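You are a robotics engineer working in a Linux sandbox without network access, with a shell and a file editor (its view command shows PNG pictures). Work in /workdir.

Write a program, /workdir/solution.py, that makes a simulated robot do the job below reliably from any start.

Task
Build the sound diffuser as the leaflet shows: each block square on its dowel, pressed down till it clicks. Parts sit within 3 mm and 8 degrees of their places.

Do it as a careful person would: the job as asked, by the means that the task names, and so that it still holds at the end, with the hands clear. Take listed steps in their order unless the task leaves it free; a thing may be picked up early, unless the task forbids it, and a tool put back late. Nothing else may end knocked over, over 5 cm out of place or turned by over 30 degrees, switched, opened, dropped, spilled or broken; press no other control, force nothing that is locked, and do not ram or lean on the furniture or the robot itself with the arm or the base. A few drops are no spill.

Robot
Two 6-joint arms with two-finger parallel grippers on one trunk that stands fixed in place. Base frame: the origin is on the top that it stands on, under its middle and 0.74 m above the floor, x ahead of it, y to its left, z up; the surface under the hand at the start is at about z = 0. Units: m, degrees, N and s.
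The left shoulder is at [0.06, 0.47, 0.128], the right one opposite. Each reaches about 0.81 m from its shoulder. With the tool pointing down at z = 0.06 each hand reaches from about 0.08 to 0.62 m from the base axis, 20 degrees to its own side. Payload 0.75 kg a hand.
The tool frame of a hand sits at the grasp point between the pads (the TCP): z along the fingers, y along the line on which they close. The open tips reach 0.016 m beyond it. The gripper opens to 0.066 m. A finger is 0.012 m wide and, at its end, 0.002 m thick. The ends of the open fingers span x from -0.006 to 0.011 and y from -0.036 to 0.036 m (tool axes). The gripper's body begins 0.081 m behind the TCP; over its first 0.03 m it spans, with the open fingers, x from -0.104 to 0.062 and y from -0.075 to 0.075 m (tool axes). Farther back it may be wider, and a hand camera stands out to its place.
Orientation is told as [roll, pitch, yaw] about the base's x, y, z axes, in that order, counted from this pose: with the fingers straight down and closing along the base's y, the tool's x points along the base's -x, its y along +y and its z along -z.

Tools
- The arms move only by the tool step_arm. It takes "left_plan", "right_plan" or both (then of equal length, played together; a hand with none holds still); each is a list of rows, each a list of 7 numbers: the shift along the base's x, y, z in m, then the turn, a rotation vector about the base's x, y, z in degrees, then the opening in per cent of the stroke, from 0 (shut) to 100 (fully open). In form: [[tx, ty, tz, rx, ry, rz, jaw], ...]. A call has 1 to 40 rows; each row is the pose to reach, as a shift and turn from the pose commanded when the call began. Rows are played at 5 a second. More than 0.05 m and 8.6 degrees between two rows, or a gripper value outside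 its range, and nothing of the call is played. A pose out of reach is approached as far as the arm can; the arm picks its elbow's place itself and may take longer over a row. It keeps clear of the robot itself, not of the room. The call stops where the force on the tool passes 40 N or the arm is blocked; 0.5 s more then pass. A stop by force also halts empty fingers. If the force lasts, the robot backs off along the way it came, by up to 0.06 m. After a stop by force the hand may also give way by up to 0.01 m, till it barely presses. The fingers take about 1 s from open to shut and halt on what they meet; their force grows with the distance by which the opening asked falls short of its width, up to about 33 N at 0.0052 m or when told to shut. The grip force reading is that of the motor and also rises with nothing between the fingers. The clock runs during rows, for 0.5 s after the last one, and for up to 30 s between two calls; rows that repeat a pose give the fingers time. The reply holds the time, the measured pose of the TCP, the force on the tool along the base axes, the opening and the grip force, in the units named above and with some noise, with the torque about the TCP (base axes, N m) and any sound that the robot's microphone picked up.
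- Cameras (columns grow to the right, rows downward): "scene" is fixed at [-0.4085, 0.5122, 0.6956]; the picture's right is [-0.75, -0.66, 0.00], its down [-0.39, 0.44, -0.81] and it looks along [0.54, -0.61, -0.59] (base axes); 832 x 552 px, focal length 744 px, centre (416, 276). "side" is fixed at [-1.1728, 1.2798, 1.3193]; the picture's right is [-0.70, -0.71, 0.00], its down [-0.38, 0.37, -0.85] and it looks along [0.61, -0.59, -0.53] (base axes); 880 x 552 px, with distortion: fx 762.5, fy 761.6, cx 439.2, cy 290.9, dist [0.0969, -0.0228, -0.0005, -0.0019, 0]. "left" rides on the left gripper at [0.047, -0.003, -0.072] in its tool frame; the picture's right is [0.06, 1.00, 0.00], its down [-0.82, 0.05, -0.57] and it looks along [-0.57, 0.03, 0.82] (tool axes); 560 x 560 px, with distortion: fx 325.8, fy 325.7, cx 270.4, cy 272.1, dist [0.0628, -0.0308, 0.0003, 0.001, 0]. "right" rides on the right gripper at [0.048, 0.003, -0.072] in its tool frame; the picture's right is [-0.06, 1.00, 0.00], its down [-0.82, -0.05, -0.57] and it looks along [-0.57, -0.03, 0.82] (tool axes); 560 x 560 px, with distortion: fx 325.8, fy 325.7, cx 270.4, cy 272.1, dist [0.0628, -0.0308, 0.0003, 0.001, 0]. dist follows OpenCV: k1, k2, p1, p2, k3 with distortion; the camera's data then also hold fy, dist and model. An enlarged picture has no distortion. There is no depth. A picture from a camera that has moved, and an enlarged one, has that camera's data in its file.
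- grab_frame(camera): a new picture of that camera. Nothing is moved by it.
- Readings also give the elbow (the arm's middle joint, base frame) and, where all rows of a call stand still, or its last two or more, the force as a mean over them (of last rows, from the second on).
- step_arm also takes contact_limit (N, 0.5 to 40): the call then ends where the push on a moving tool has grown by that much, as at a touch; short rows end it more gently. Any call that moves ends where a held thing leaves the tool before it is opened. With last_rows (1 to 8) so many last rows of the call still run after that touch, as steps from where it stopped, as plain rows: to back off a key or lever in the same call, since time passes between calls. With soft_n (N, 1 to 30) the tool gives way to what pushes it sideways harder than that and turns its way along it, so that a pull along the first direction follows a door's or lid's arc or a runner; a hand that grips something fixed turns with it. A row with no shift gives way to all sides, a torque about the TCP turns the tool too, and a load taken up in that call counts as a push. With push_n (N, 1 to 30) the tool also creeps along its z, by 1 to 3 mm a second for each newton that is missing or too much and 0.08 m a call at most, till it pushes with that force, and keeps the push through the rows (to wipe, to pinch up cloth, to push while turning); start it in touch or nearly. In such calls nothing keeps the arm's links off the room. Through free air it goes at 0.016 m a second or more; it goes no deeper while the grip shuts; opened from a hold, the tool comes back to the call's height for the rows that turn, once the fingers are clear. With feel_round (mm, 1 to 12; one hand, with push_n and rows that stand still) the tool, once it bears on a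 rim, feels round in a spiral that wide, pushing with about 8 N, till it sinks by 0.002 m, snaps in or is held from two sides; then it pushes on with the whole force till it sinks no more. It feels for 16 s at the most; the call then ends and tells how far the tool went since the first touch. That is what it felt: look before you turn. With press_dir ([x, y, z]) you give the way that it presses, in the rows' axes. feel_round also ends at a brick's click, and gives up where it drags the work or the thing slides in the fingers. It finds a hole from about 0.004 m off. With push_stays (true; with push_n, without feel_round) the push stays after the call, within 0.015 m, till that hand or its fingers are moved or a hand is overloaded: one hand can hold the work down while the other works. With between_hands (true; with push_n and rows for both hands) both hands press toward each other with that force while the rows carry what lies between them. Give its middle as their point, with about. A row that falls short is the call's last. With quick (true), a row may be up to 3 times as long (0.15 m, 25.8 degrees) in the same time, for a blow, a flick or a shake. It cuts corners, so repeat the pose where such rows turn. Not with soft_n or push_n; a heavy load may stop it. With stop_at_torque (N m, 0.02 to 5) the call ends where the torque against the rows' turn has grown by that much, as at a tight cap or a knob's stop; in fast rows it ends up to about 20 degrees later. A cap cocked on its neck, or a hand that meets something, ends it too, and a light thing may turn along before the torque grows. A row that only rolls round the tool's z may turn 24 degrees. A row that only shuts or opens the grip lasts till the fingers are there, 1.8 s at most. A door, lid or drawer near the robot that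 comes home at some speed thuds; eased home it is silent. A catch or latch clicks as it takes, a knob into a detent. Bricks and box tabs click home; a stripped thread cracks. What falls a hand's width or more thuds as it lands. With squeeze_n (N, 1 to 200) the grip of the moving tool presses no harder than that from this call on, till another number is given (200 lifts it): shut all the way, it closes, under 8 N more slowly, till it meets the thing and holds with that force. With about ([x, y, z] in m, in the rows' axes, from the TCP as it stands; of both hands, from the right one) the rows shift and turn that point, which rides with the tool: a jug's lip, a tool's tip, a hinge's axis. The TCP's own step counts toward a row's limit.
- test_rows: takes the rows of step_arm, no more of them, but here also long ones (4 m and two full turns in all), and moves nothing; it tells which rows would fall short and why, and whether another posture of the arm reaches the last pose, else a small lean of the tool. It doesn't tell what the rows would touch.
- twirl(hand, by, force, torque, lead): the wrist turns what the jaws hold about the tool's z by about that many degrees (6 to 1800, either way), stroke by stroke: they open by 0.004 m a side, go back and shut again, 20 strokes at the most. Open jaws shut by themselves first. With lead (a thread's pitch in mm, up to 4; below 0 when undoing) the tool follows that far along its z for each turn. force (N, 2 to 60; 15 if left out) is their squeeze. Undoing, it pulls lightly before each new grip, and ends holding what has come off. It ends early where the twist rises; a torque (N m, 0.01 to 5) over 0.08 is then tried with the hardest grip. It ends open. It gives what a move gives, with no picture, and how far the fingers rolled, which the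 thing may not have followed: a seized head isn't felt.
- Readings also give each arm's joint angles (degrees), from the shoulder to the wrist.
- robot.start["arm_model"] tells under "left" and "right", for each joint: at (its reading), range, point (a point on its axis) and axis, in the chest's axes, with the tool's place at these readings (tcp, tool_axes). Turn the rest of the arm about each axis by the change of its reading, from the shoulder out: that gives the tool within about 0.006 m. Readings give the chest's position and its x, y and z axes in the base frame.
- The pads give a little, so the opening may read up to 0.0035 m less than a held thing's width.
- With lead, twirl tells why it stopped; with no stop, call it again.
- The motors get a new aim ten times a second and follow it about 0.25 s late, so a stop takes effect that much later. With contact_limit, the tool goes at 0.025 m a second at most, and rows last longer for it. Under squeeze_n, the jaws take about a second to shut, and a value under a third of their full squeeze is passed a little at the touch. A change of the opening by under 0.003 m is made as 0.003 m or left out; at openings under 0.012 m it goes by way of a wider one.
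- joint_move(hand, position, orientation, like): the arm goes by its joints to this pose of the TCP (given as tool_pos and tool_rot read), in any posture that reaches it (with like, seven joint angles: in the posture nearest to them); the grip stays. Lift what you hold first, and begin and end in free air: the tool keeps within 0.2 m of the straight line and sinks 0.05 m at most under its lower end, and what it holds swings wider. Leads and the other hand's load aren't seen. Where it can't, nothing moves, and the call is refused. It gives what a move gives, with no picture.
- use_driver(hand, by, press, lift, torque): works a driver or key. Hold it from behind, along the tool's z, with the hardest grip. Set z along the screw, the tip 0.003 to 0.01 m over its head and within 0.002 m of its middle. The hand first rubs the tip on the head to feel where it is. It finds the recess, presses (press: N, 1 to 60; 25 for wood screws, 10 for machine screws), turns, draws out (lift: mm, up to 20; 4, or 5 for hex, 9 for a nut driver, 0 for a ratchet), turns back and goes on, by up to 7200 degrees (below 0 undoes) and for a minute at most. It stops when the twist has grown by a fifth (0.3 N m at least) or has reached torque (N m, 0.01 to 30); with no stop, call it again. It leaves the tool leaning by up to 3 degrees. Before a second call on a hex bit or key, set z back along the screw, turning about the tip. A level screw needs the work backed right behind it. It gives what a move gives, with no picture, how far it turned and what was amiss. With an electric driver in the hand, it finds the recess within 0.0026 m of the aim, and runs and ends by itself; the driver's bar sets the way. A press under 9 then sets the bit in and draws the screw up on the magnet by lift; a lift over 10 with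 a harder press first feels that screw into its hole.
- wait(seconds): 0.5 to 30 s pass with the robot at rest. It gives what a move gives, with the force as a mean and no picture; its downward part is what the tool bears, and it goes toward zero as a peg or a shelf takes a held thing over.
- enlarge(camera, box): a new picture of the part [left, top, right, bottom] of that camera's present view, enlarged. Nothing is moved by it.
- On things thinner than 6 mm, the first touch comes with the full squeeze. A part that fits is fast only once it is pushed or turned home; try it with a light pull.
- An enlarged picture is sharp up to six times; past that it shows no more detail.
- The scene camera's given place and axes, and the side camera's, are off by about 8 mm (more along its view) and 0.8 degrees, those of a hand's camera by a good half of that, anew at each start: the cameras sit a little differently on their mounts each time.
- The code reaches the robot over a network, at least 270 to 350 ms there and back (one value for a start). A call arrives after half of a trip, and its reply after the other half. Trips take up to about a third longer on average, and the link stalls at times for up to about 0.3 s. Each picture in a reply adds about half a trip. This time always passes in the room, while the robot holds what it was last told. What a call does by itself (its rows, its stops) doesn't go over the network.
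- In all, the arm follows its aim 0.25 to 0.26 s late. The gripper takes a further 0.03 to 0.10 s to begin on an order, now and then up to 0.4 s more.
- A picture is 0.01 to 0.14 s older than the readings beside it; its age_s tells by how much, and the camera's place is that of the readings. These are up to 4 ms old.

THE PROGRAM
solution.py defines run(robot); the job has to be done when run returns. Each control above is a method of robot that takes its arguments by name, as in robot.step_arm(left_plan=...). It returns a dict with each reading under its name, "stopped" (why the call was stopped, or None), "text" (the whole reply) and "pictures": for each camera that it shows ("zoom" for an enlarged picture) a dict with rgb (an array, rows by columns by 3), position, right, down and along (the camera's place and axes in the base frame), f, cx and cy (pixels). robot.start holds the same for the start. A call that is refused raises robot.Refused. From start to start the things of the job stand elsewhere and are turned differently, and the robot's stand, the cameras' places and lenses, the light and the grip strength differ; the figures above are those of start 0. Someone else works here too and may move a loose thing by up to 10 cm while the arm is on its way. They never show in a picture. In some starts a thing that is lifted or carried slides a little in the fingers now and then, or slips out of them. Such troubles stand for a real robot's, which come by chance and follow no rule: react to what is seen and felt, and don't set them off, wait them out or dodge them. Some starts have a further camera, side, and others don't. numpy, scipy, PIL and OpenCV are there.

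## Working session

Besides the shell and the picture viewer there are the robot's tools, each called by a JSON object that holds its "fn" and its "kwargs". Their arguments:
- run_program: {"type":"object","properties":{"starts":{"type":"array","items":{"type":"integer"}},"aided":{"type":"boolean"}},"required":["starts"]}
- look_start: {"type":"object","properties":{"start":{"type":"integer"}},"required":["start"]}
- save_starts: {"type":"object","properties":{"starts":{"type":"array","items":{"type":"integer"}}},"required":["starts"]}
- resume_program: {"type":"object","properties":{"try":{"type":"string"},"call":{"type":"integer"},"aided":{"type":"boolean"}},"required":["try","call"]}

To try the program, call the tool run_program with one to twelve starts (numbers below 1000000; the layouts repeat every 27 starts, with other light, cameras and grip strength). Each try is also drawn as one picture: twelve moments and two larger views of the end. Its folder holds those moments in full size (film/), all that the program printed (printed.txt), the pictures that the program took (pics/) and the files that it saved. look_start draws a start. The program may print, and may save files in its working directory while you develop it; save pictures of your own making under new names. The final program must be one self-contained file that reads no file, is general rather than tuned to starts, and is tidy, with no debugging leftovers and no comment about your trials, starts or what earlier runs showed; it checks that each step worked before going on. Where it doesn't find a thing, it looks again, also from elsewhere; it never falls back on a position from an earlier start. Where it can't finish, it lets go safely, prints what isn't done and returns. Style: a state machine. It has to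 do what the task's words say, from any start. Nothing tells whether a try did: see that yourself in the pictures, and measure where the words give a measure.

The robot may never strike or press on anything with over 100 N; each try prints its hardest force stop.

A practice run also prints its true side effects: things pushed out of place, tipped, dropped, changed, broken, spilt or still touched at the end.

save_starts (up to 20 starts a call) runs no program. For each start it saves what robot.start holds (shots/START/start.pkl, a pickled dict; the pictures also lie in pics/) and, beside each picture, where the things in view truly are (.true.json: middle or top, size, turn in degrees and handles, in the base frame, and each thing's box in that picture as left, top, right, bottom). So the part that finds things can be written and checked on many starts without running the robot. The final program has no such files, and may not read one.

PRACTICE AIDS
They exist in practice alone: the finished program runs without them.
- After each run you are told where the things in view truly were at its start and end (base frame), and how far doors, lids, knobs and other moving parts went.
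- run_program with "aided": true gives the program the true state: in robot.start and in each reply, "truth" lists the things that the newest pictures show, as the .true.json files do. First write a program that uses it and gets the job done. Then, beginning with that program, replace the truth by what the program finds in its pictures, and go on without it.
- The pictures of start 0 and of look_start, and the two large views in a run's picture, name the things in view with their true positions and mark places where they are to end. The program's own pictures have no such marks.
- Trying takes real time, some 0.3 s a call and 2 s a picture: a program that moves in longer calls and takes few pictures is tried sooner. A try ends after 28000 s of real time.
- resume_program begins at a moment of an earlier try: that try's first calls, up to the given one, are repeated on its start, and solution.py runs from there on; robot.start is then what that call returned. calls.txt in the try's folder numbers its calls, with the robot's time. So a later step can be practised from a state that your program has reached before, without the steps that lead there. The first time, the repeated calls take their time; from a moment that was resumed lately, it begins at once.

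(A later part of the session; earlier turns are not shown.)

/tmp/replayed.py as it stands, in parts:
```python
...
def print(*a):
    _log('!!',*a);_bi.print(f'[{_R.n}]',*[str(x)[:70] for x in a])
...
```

```bash
cd /workdir; python3 - <<'E'
import cv2,glob,numpy as np
for s in (81000,500,21,23,20,22,24,25,26):
    d=f'runs/030_start{s}'
    p=sorted(glob.glob(d+'/pics/*.png'),key=lambda f:int(f.split('/')[-1].split('_')[0]))
    print(s,len(p),p[-3:],cv2.imread(sorted(glob.glob(d+'/film/*'))[-1]).shape,[x.split('/')[-1] for x in p if 'scene' in x or 'zoom' in x][-3:])
ims=[]
for s in (81000,500,21,23):
    d=f'runs/030_start{s}'
    p=sorted(glob.glob(d+'/pics/*.png'),key=lambda f:int(f.split('/')[-1].split('_')[0]))
    p=[x for x in p if 'left' in x or 'right' in x]
    im=cv2.imread(p[-1]);im=np.uint8(255*np.clip(im/np.percentile(im,99.5),0,1)**.7)
    cv2.putText(im,str(s),(5,20),0,.7,(255,255,255),2);ims.append(cv2.resize(im,(560,560)))
im=cv2.imread(sorted(glob.glob('runs/030_start81000/film/*'))[-1]);h,w=im.shape[:2]
c=im[int(.42*h):int(.68*h),int(.38*w):int(.38*w)+int(.26*h)]
c=cv2.resize(c,(560,560),interpolation=cv2.INTER_CUBIC);c=np.uint8(255*np.clip(c/np.percentile(c,99.5),0,1)**.6);ims.append(c);ims.append(c*0)
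cv2.imwrite('m.png',np.vstack([np.hstack(ims[:3]),np.hstack(ims[3:])]))
ims=[]
for s in (20,21,22,23,24,25,26,500):
    im=cv2.imread(f'runs/030_start{s}/pics/000_scene.png');im=np.uint8(255*np.clip(im/np.percentile(im,99.5),0,1)**.8)
    cv2.putText(im,str(s),(5,20),0,.7,(255,255,255),2);ims.append(cv2.resize(im,(624,414)))
ims.append(ims[0]*0)
cv2.imwrite('m2.png',np.vstack([np.hstack(ims[i:i+3]) for i in (0,3,6)]))
E
```

```text
81000 305 ['runs/030_start81000/pics/1307_left.png', 'runs/030_start81000/pics/1311_left.png', 'runs/030_start81000/pics/1317_left.png'] (400, 640, 3) ['000_scene.png']
500 273 ['runs/030_start500/pics/1243_left.png', 'runs/030_start500/pics/1246_left.png', 'runs/030_start500/pics/1252_left.png'] (400, 640, 3) ['000_scene.png']
21 252 ['runs/030_start21/pics/1203_left.png', 'runs/030_start21/pics/1209_left.png', 'runs/030_start21/pics/1214_left.png'] (400, 640, 3) ['000_scene.png']
23 273 ['runs/030_start23/pics/1162_right.png', 'runs/030_start23/pics/1165_right.png', 'runs/030_start23/pics/1171_right.png'] (400, 640, 3) ['000_scene.png']
20 244 ['runs/030_start20/pics/1077_right.png', 'runs/030_start20/pics/1083_right.png', 'runs/030_start20/pics/1089_right.png'] (400, 640, 3) ['000_scene.png']
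22 239 ['runs/030_start22/pics/1057_right.png', 'runs/030_start22/pics/1061_right.png', 'runs/030_start22/pics/1067_right.png'] (400, 640, 3) ['000_scene.png']
24 230 ['runs/030_start24/pics/1017_left.png', 'runs/030_start24/pics/1020_left.png', 'runs/030_start24/pics/1024_left.png'] (400, 640, 3) ['000_scene.png']
25 243 ['runs/030_start25/pics/1077_right.png', 'runs/030_start25/pics/1080_right.png', 'runs/030_start25/pics/1086_right.png'] (400, 640, 3) ['000_scene.png']
26 243 ['runs/030_start26/pics/1095_right.png', 'runs/030_start26/pics/1098_right.png', 'runs/030_start26/pics/1102_right.png'] (400, 640, 3) ['000_scene.png']
```

View /workdir/m.png

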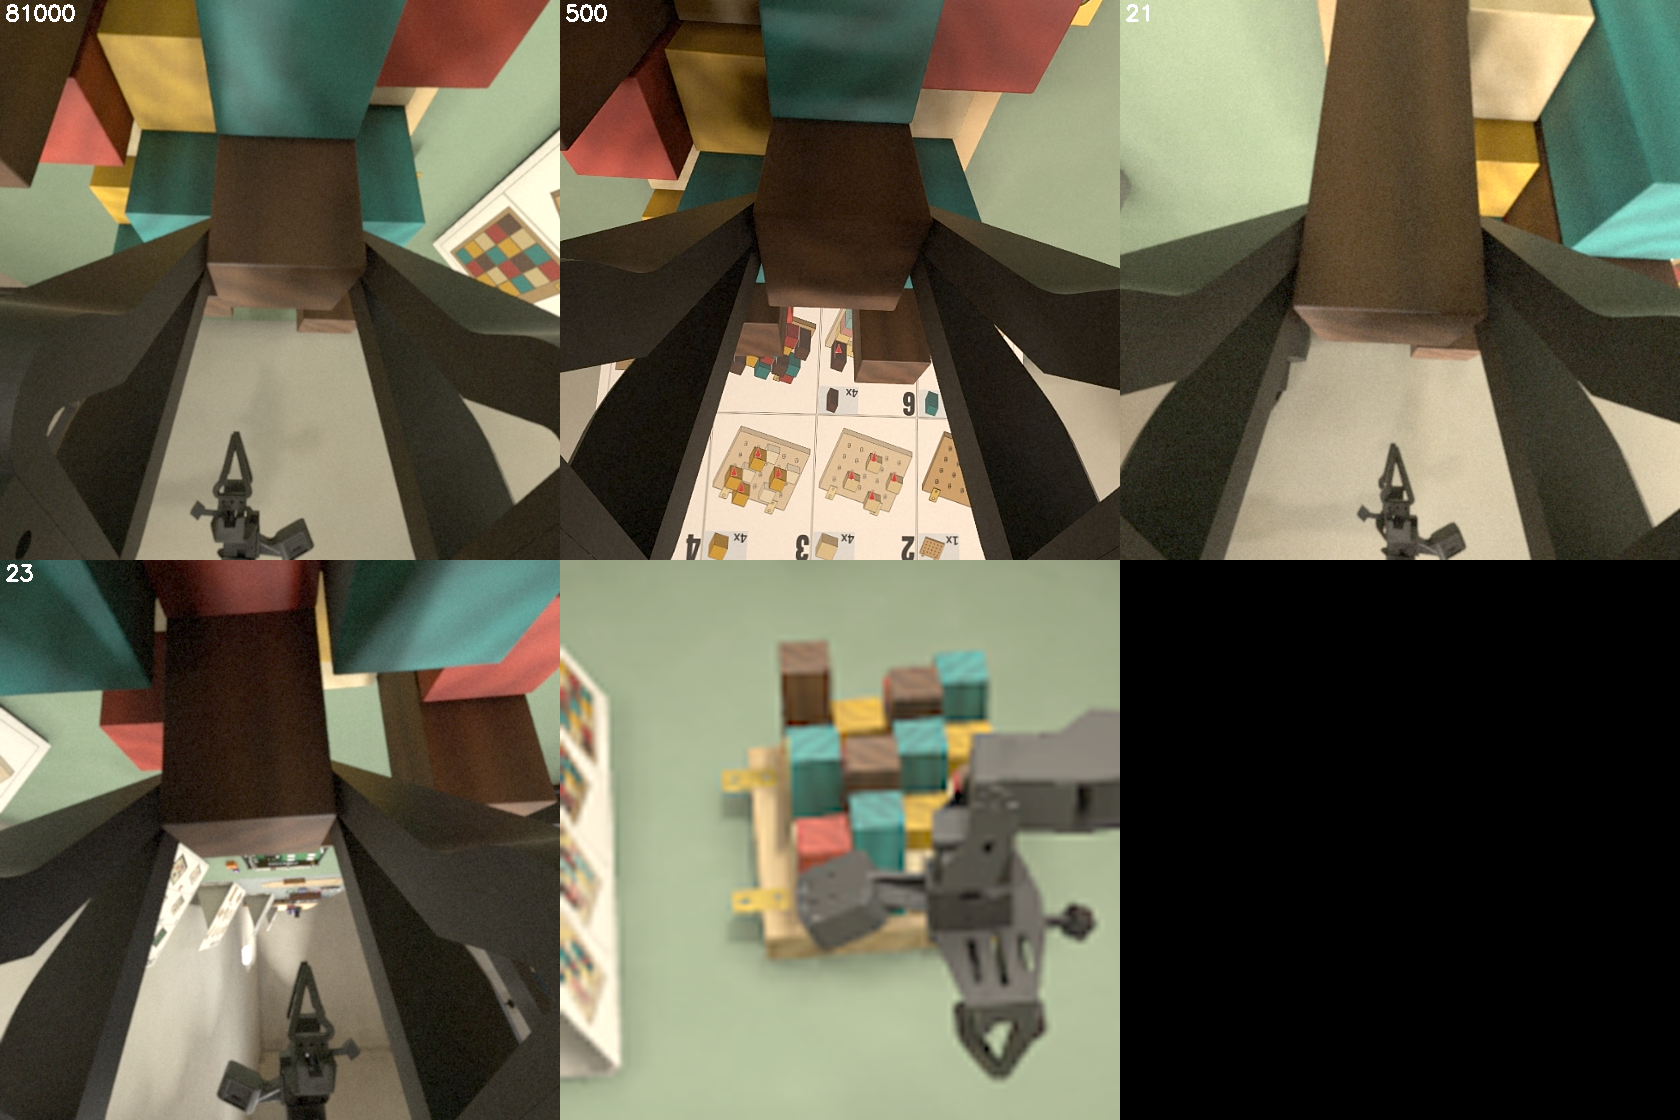

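View /workdir/m2.png

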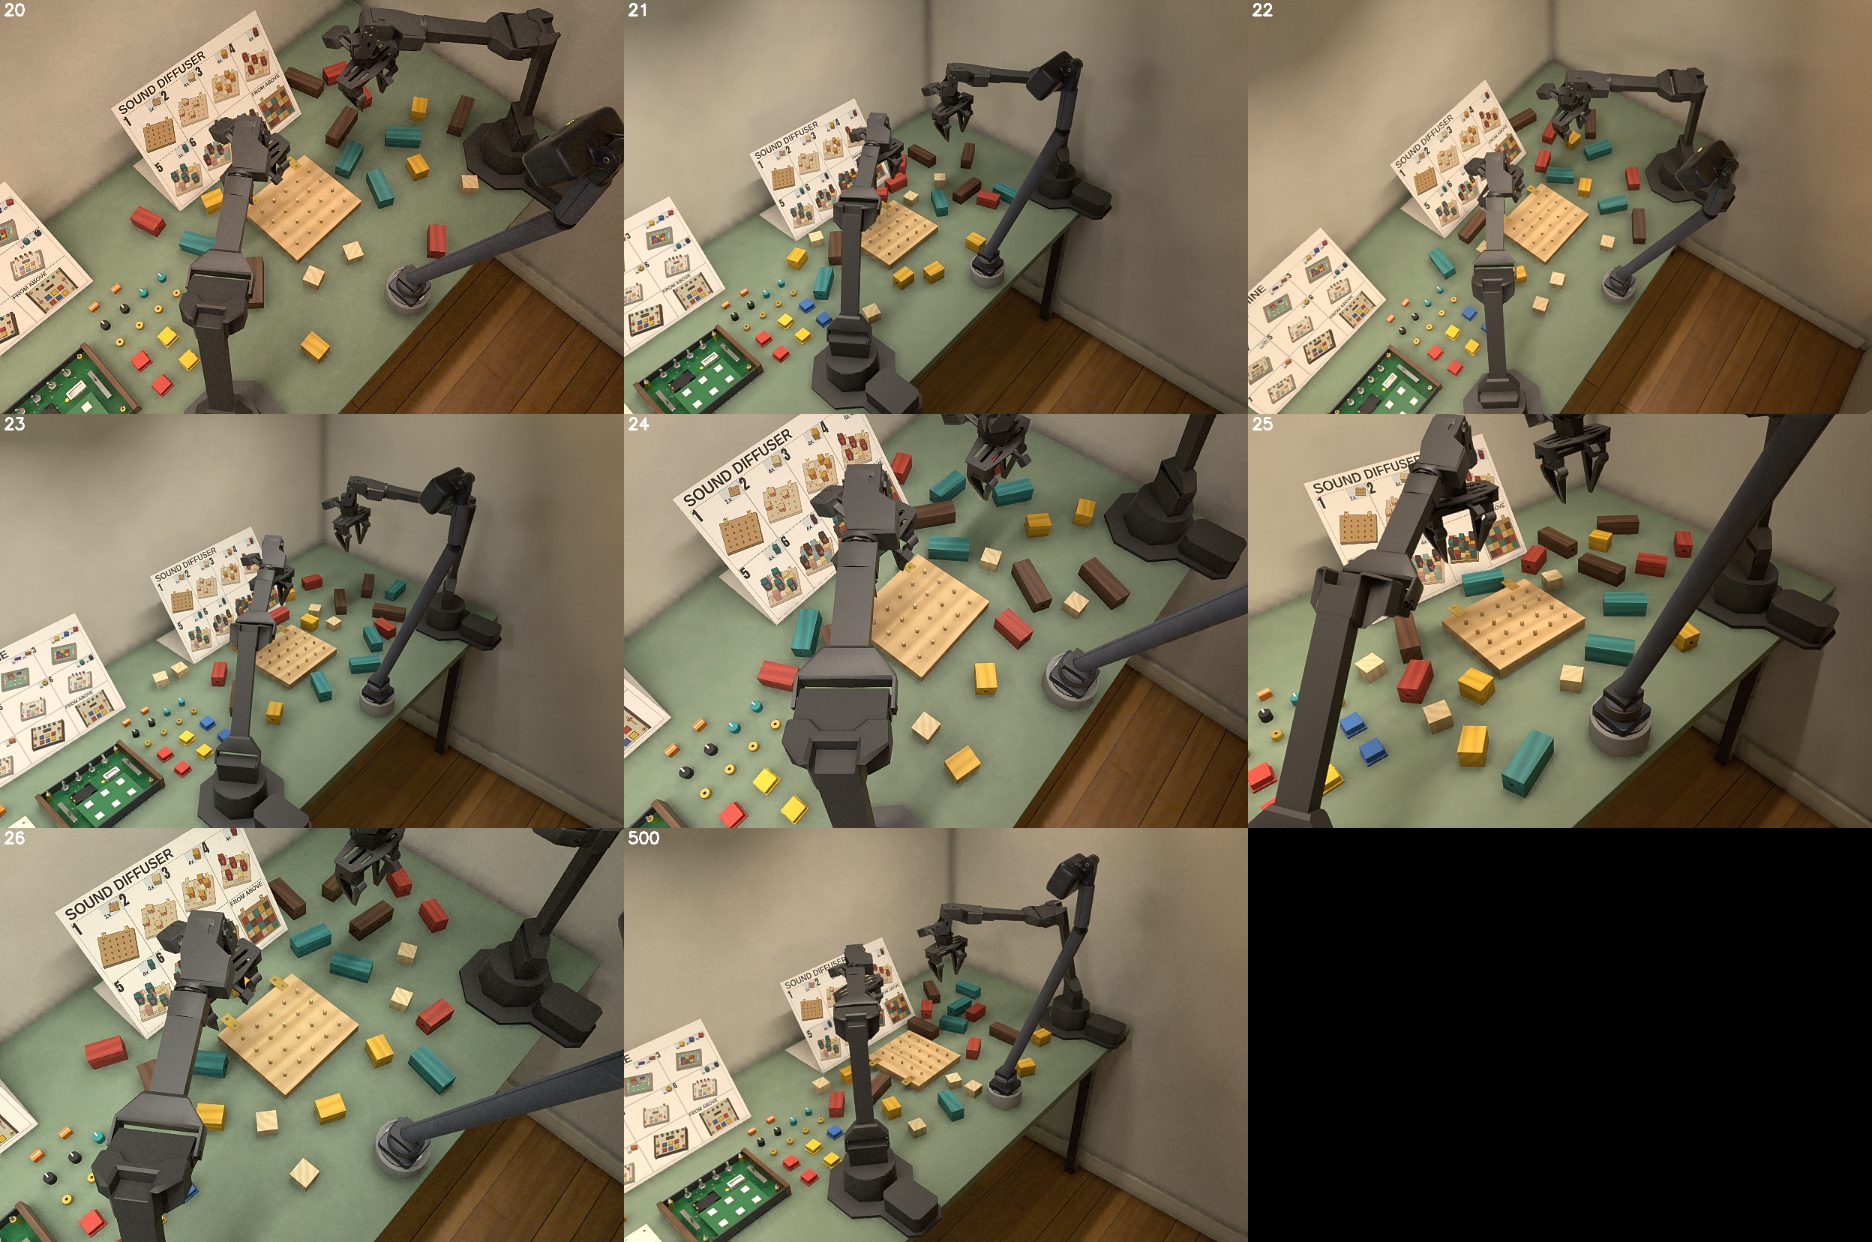

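```bash
cd /workdir; tail -5 runs/030_start20/calls.txt | cut -c1-300; cat runs/030_start20/pics/008_right.json | head -c 700; echo; for s in 20 21 22 23 24 25 26 500 1003 2000 4338 81000; do echo $s $(grep -ci click runs/030_start$s/calls.txt) $(grep -ci click runs/030_start$s/printed.txt); done; cat runs/030_start21/printed.txt; ls dev
```

```text
1026 2102.6 s step_arm
1027 2104.0 s step_arm
1028 2105.4 s step_arm
1029 2107.4 s step_arm
1030 2112.0 s step_arm
{"position": [0.3001, -0.302, 0.2224], "right": [-0.9981, 0.0508, 0.0351], "down": [0.0504, 0.3398, 0.9392], "along": [0.0359, 0.9391, -0.3417], "f": 325.8, "cx": 270.4, "cy": 272.1, "fy": 325.7, "dist": [0.0628, -0.0308, 0.0003, 0.001, 0], "model": "radial", "age_s": 0.046}
20 0 0
21 0 0
22 0 0
23 0 0
24 0 0
25 0 0
26 0 0
500 0 0
1003 0 0
2000 0 0
4338 0 0
81000 0 0
take: missed the cream block
All blocks are pressed home.
a1.py
a2.py
a3.py
a4.py
a5.py
a6.py
a7.py
a8.py
arm0.py
build.sh
bv.py
col.py
e1.py
e2.py
e3.py
e4.py
e5.py
e6.py
e7.py
e8.py
e8b.py
ed.py
ed1.py
ed10.py
ed11.py
ed12.py
ed13.py
ed14.py
ed15.py
ed16.py
ed2.py
ed3.py
ed4.py
ed5.py
ed6.py
ed7.py
ed8.py
ed9.py
endv.py
fall.py
fv.py
hm.py
kin.py
lib.py
mock.py
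nw.py
p1.py
p2.py
p3.py
p4.py
pnp0.pkl
pnp4.pkl
replay.py
show.py
src
src_v1
src_v2
src_v3
src_v4
src_v5
src_v6
src_v7
st.py
stop.py
sv.py
t1.py
t10.py
t11.py
t12.py
t13.py
t14.py
t15.py
t16.py
t17.py
t18.py
t19.py
t2.py
t20.py
t21.py
t22.py
t23.py
t24.py
t25.py
t26.py
t27.py
t28.py
t29.py
t3.py
t30.py
t31.py
t32.py
t33.py
t34.py
t35.py
t36.py
t37.py
t38.py
t39.py
t4.py
t40.py
t41.py
t42.py
t43.py
t44.py
t45.py
t46.py
t47.py
t48.py
t49.py
t5.py
t50.py
t51.py
t52.py
t53.py
t54.py
t55.py
t56.py
t57.py
t58.py
t6.py
t7.py
t8.py
t9.py
tr.sh
trace.py
vis0.py
w.py
```

```bash
cd /workdir; cat > dev/panel.py <<'E'
"""finds, per try, the hand picture with the largest view of the leaflet's chequered panel"""
import cv2,glob,numpy as np,sys
from multiprocessing import Pool
def best(s):
    out=[]
    for f in glob.glob(f'/workdir/runs/030_start{s}/pics/*.png'):
        im=cv2.imread(f);t=np.float32(im)/np.percentile(im,99.5)
        hsv=cv2.cvtColor(im,cv2.COLOR_BGR2HSV)
        paper=np.uint8((t.min(2)>.55)&(hsv[...,1]<75))
        paper=cv2.morphologyEx(paper,cv2.MORPH_OPEN,np.ones((2,2)))
        cs,h=cv2.findContours(paper,cv2.RETR_CCOMP,cv2.CHAIN_APPROX_SIMPLE)
        for c,hh in zip(cs,h[0] if h is not None else []):
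            a=cv2.contourArea(c)
            if hh[3]<0 or not 900<a<40000: continue
            m=np.zeros(paper.shape,'u1');cv2.drawContours(m,[c],-1,1,-1);p=t[m>0]
            teal=np.mean(p[:,1]>1.25*p[:,2]);red=np.mean((p[:,2]>1.7*p[:,1]));yel=np.mean((p[:,1]>1.7*p[:,0])&(p[:,2]<1.6*p[:,1]))
            if min(teal,red,yel)>.08 and a/cv2.contourArea(cv2.convexHull(c))>.88: out.append((a,f,cv2.boundingRect(c)))
    return sorted(out)[::-1][:1]
S=[20,21,22,23,24,25,26,500,1003,2000,4338,81000]
ims=[]
for s,b in zip(S,Pool(4).map(best,S)):
    c=np.zeros((380,380,3),'u1')
    if b:
        a,f,(x,y,w,h)=b[0];print(s,a,f);im=cv2.imread(f);r=int(.65*max(w,h))
        c=cv2.resize(cv2.getRectSubPix(im,(2*r,2*r),(x+w/2,y+h/2)),(380,380),interpolation=cv2.INTER_CUBIC)
        c=np.uint8(255*np.clip(c/np.percentile(c,99),0,1)**.85)
    cv2.putText(c,str(s),(5,20),0,.7,(255,0,0),2);ims.append(c)
cv2.imwrite('/workdir/m.png',np.vstack([np.hstack(ims[i:i+4]) for i in (0,4,8)]))
E
python3 dev/panel.py
```

```text
20 8291.5 /workdir/runs/030_start20/pics/945_right.png
21 13036.0 /workdir/runs/030_start21/pics/137_right.png
22 8143.5 /workdir/runs/030_start22/pics/634_right.png
23 11744.0 /workdir/runs/030_start23/pics/138_right.png
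24 9480.5 /workdir/runs/030_start24/pics/713_right.png
25 8151.5 /workdir/runs/030_start25/pics/018_right.png
26 8631.0 /workdir/runs/030_start26/pics/1030_right.png
500 14484.0 /workdir/runs/030_start500/pics/1142_right.png
1003 8743.5 /workdir/runs/030_start1003/pics/1061_right.png
2000 7387.0 /workdir/runs/030_start2000/pics/943_right.png
4338 6369.5 /workdir/runs/030_start4338/pics/048_right.png
81000 7583.0 /workdir/runs/030_start81000/pics/944_left.png
```

View /workdir/m.png

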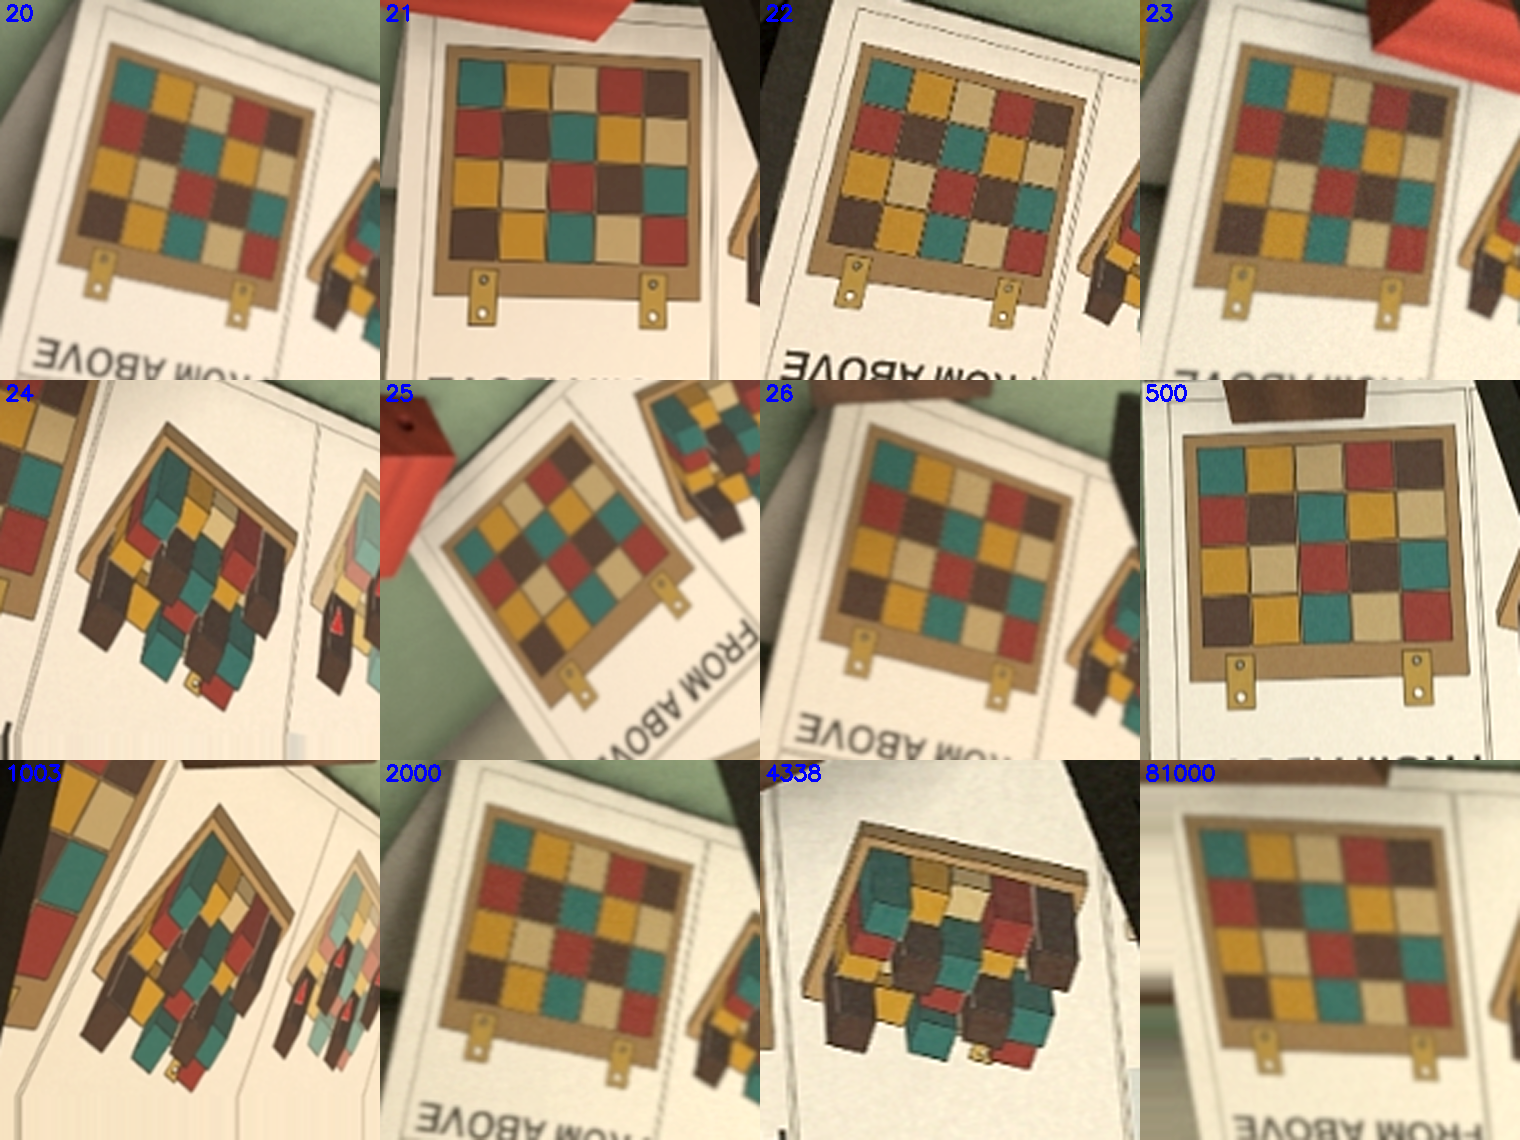

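```bash
cd /workdir; for s in 20 21 22 23 24 25 26 500 1003 2000 4338 81000; do echo "== $s $(cmp -s solution.py runs/030_start$s/solution.py && echo same)"; sort runs/030_start$s/printed.txt | uniq -c; done; python3 -m py_compile solution.py && echo ok; grep -n -i -E "open\(|pickle|imwrite|truth|debug|trial|start [0-9]|earlier run|np\.load" solution.py; grep -n -i "click" solution.py
```

```text
== 20 same
      1 All blocks are pressed home.
      1 approach: the cream block isn't where it was
      1 enter: the board isn't where it was
== 21 same
      1 All blocks are pressed home.
      1 take: missed the cream block
== 22 same
      1 All blocks are pressed home.
      1 line_up: stopped in row 5 (left hand): the held thing left the tool; the commanded pose is now the measured one
      1 take: the cream block has left the fingers
== 23 same
      1 All blocks are pressed home.
      1 approach: a block has been moved
      1 set_down: stopped in row 9 (right hand): the held thing left the tool; the commanded pose is now the measured one
      1 take: stopped in row 5 (right hand): the held thing left the tool; the commanded pose is now the measured one
== 24 same
      1 All blocks are pressed home.
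      1 approach: a block has been moved
== 25 same
      1 All blocks are pressed home.
      1 take: missed the cream block
== 26 same
      1 All blocks are pressed home.
      1 take: stopped in row 5 (right hand): the held thing left the tool; the commanded pose is now the measured one
== 500 same
      1 All blocks are pressed home.
      1 set_down: stopped in row 9 (left hand): the held thing left the tool; the commanded pose is now the measured one
      4 take: stopped in row 5 (right hand): the held thing left the tool; the commanded pose is now the measured one
== 1003 same
      1 All blocks are pressed home.
      1 approach: the brown block isn't where it was
== 2000 same
      1 All blocks are pressed home.
      1 take: the right arm would meet the robot's body
== 4338 same
      1 All blocks are pressed home.
      1 take: the yellow block has left the fingers
== 81000 same
      1 All blocks are pressed home.
      1 line_up: stopped in row 4 (left hand): the held thing left the tool; the commanded pose is now the measured one
      1 line_up: stopped in row 6 (left hand): the held thing left the tool; the commanded pose is now the measured one
      1 line_up: stopped in row 7 (left hand): the held thing left the tool; the commanded pose is now the measured one
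      1 line_up: the teal block has slid to the fingertips
      1 set_down: stopped in row 18 (left hand): the held thing left the tool; the commanded pose is now the measured one
      1 set_down: stopped in row 9 (right hand): the held thing left the tool; the commanded pose is now the measured one
      2 take: stopped in row 5 (right hand): the held thing left the tool; the commanded pose is now the measured one
ok
5:dowel by eye and pressed till it clicks. Lengths are in metres, angles in radians, poses are 4 x 4.
598:        self.clicked = False
617:        self.clicked |= any(line.startswith("heard") and ("snap" in line or "click" in line)
1495:        """Presses harder step by step, till there is a click."""
1497:            if not self.arm.clicked:
1765:        arm.clicked = False
1804:        self.arm.clicked = False
1809:        """Presses the block down till it clicks."""
1816:        if self.arm.clicked:
1821:        return self.choose if self.arm.clicked else self.tamp
1824:        """Presses a block that hasn't clicked yet with the shut fingertips."""
1834:        home = arm.clicked or abs((arm.pose @ tip)[2, 3] - top[2]) < 0.0015
1840:            raise Trouble(f"the {block.colour} block doesn't click")
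1848:        if self.held is not None and arm.clicked and move.end.slot is not None:
```

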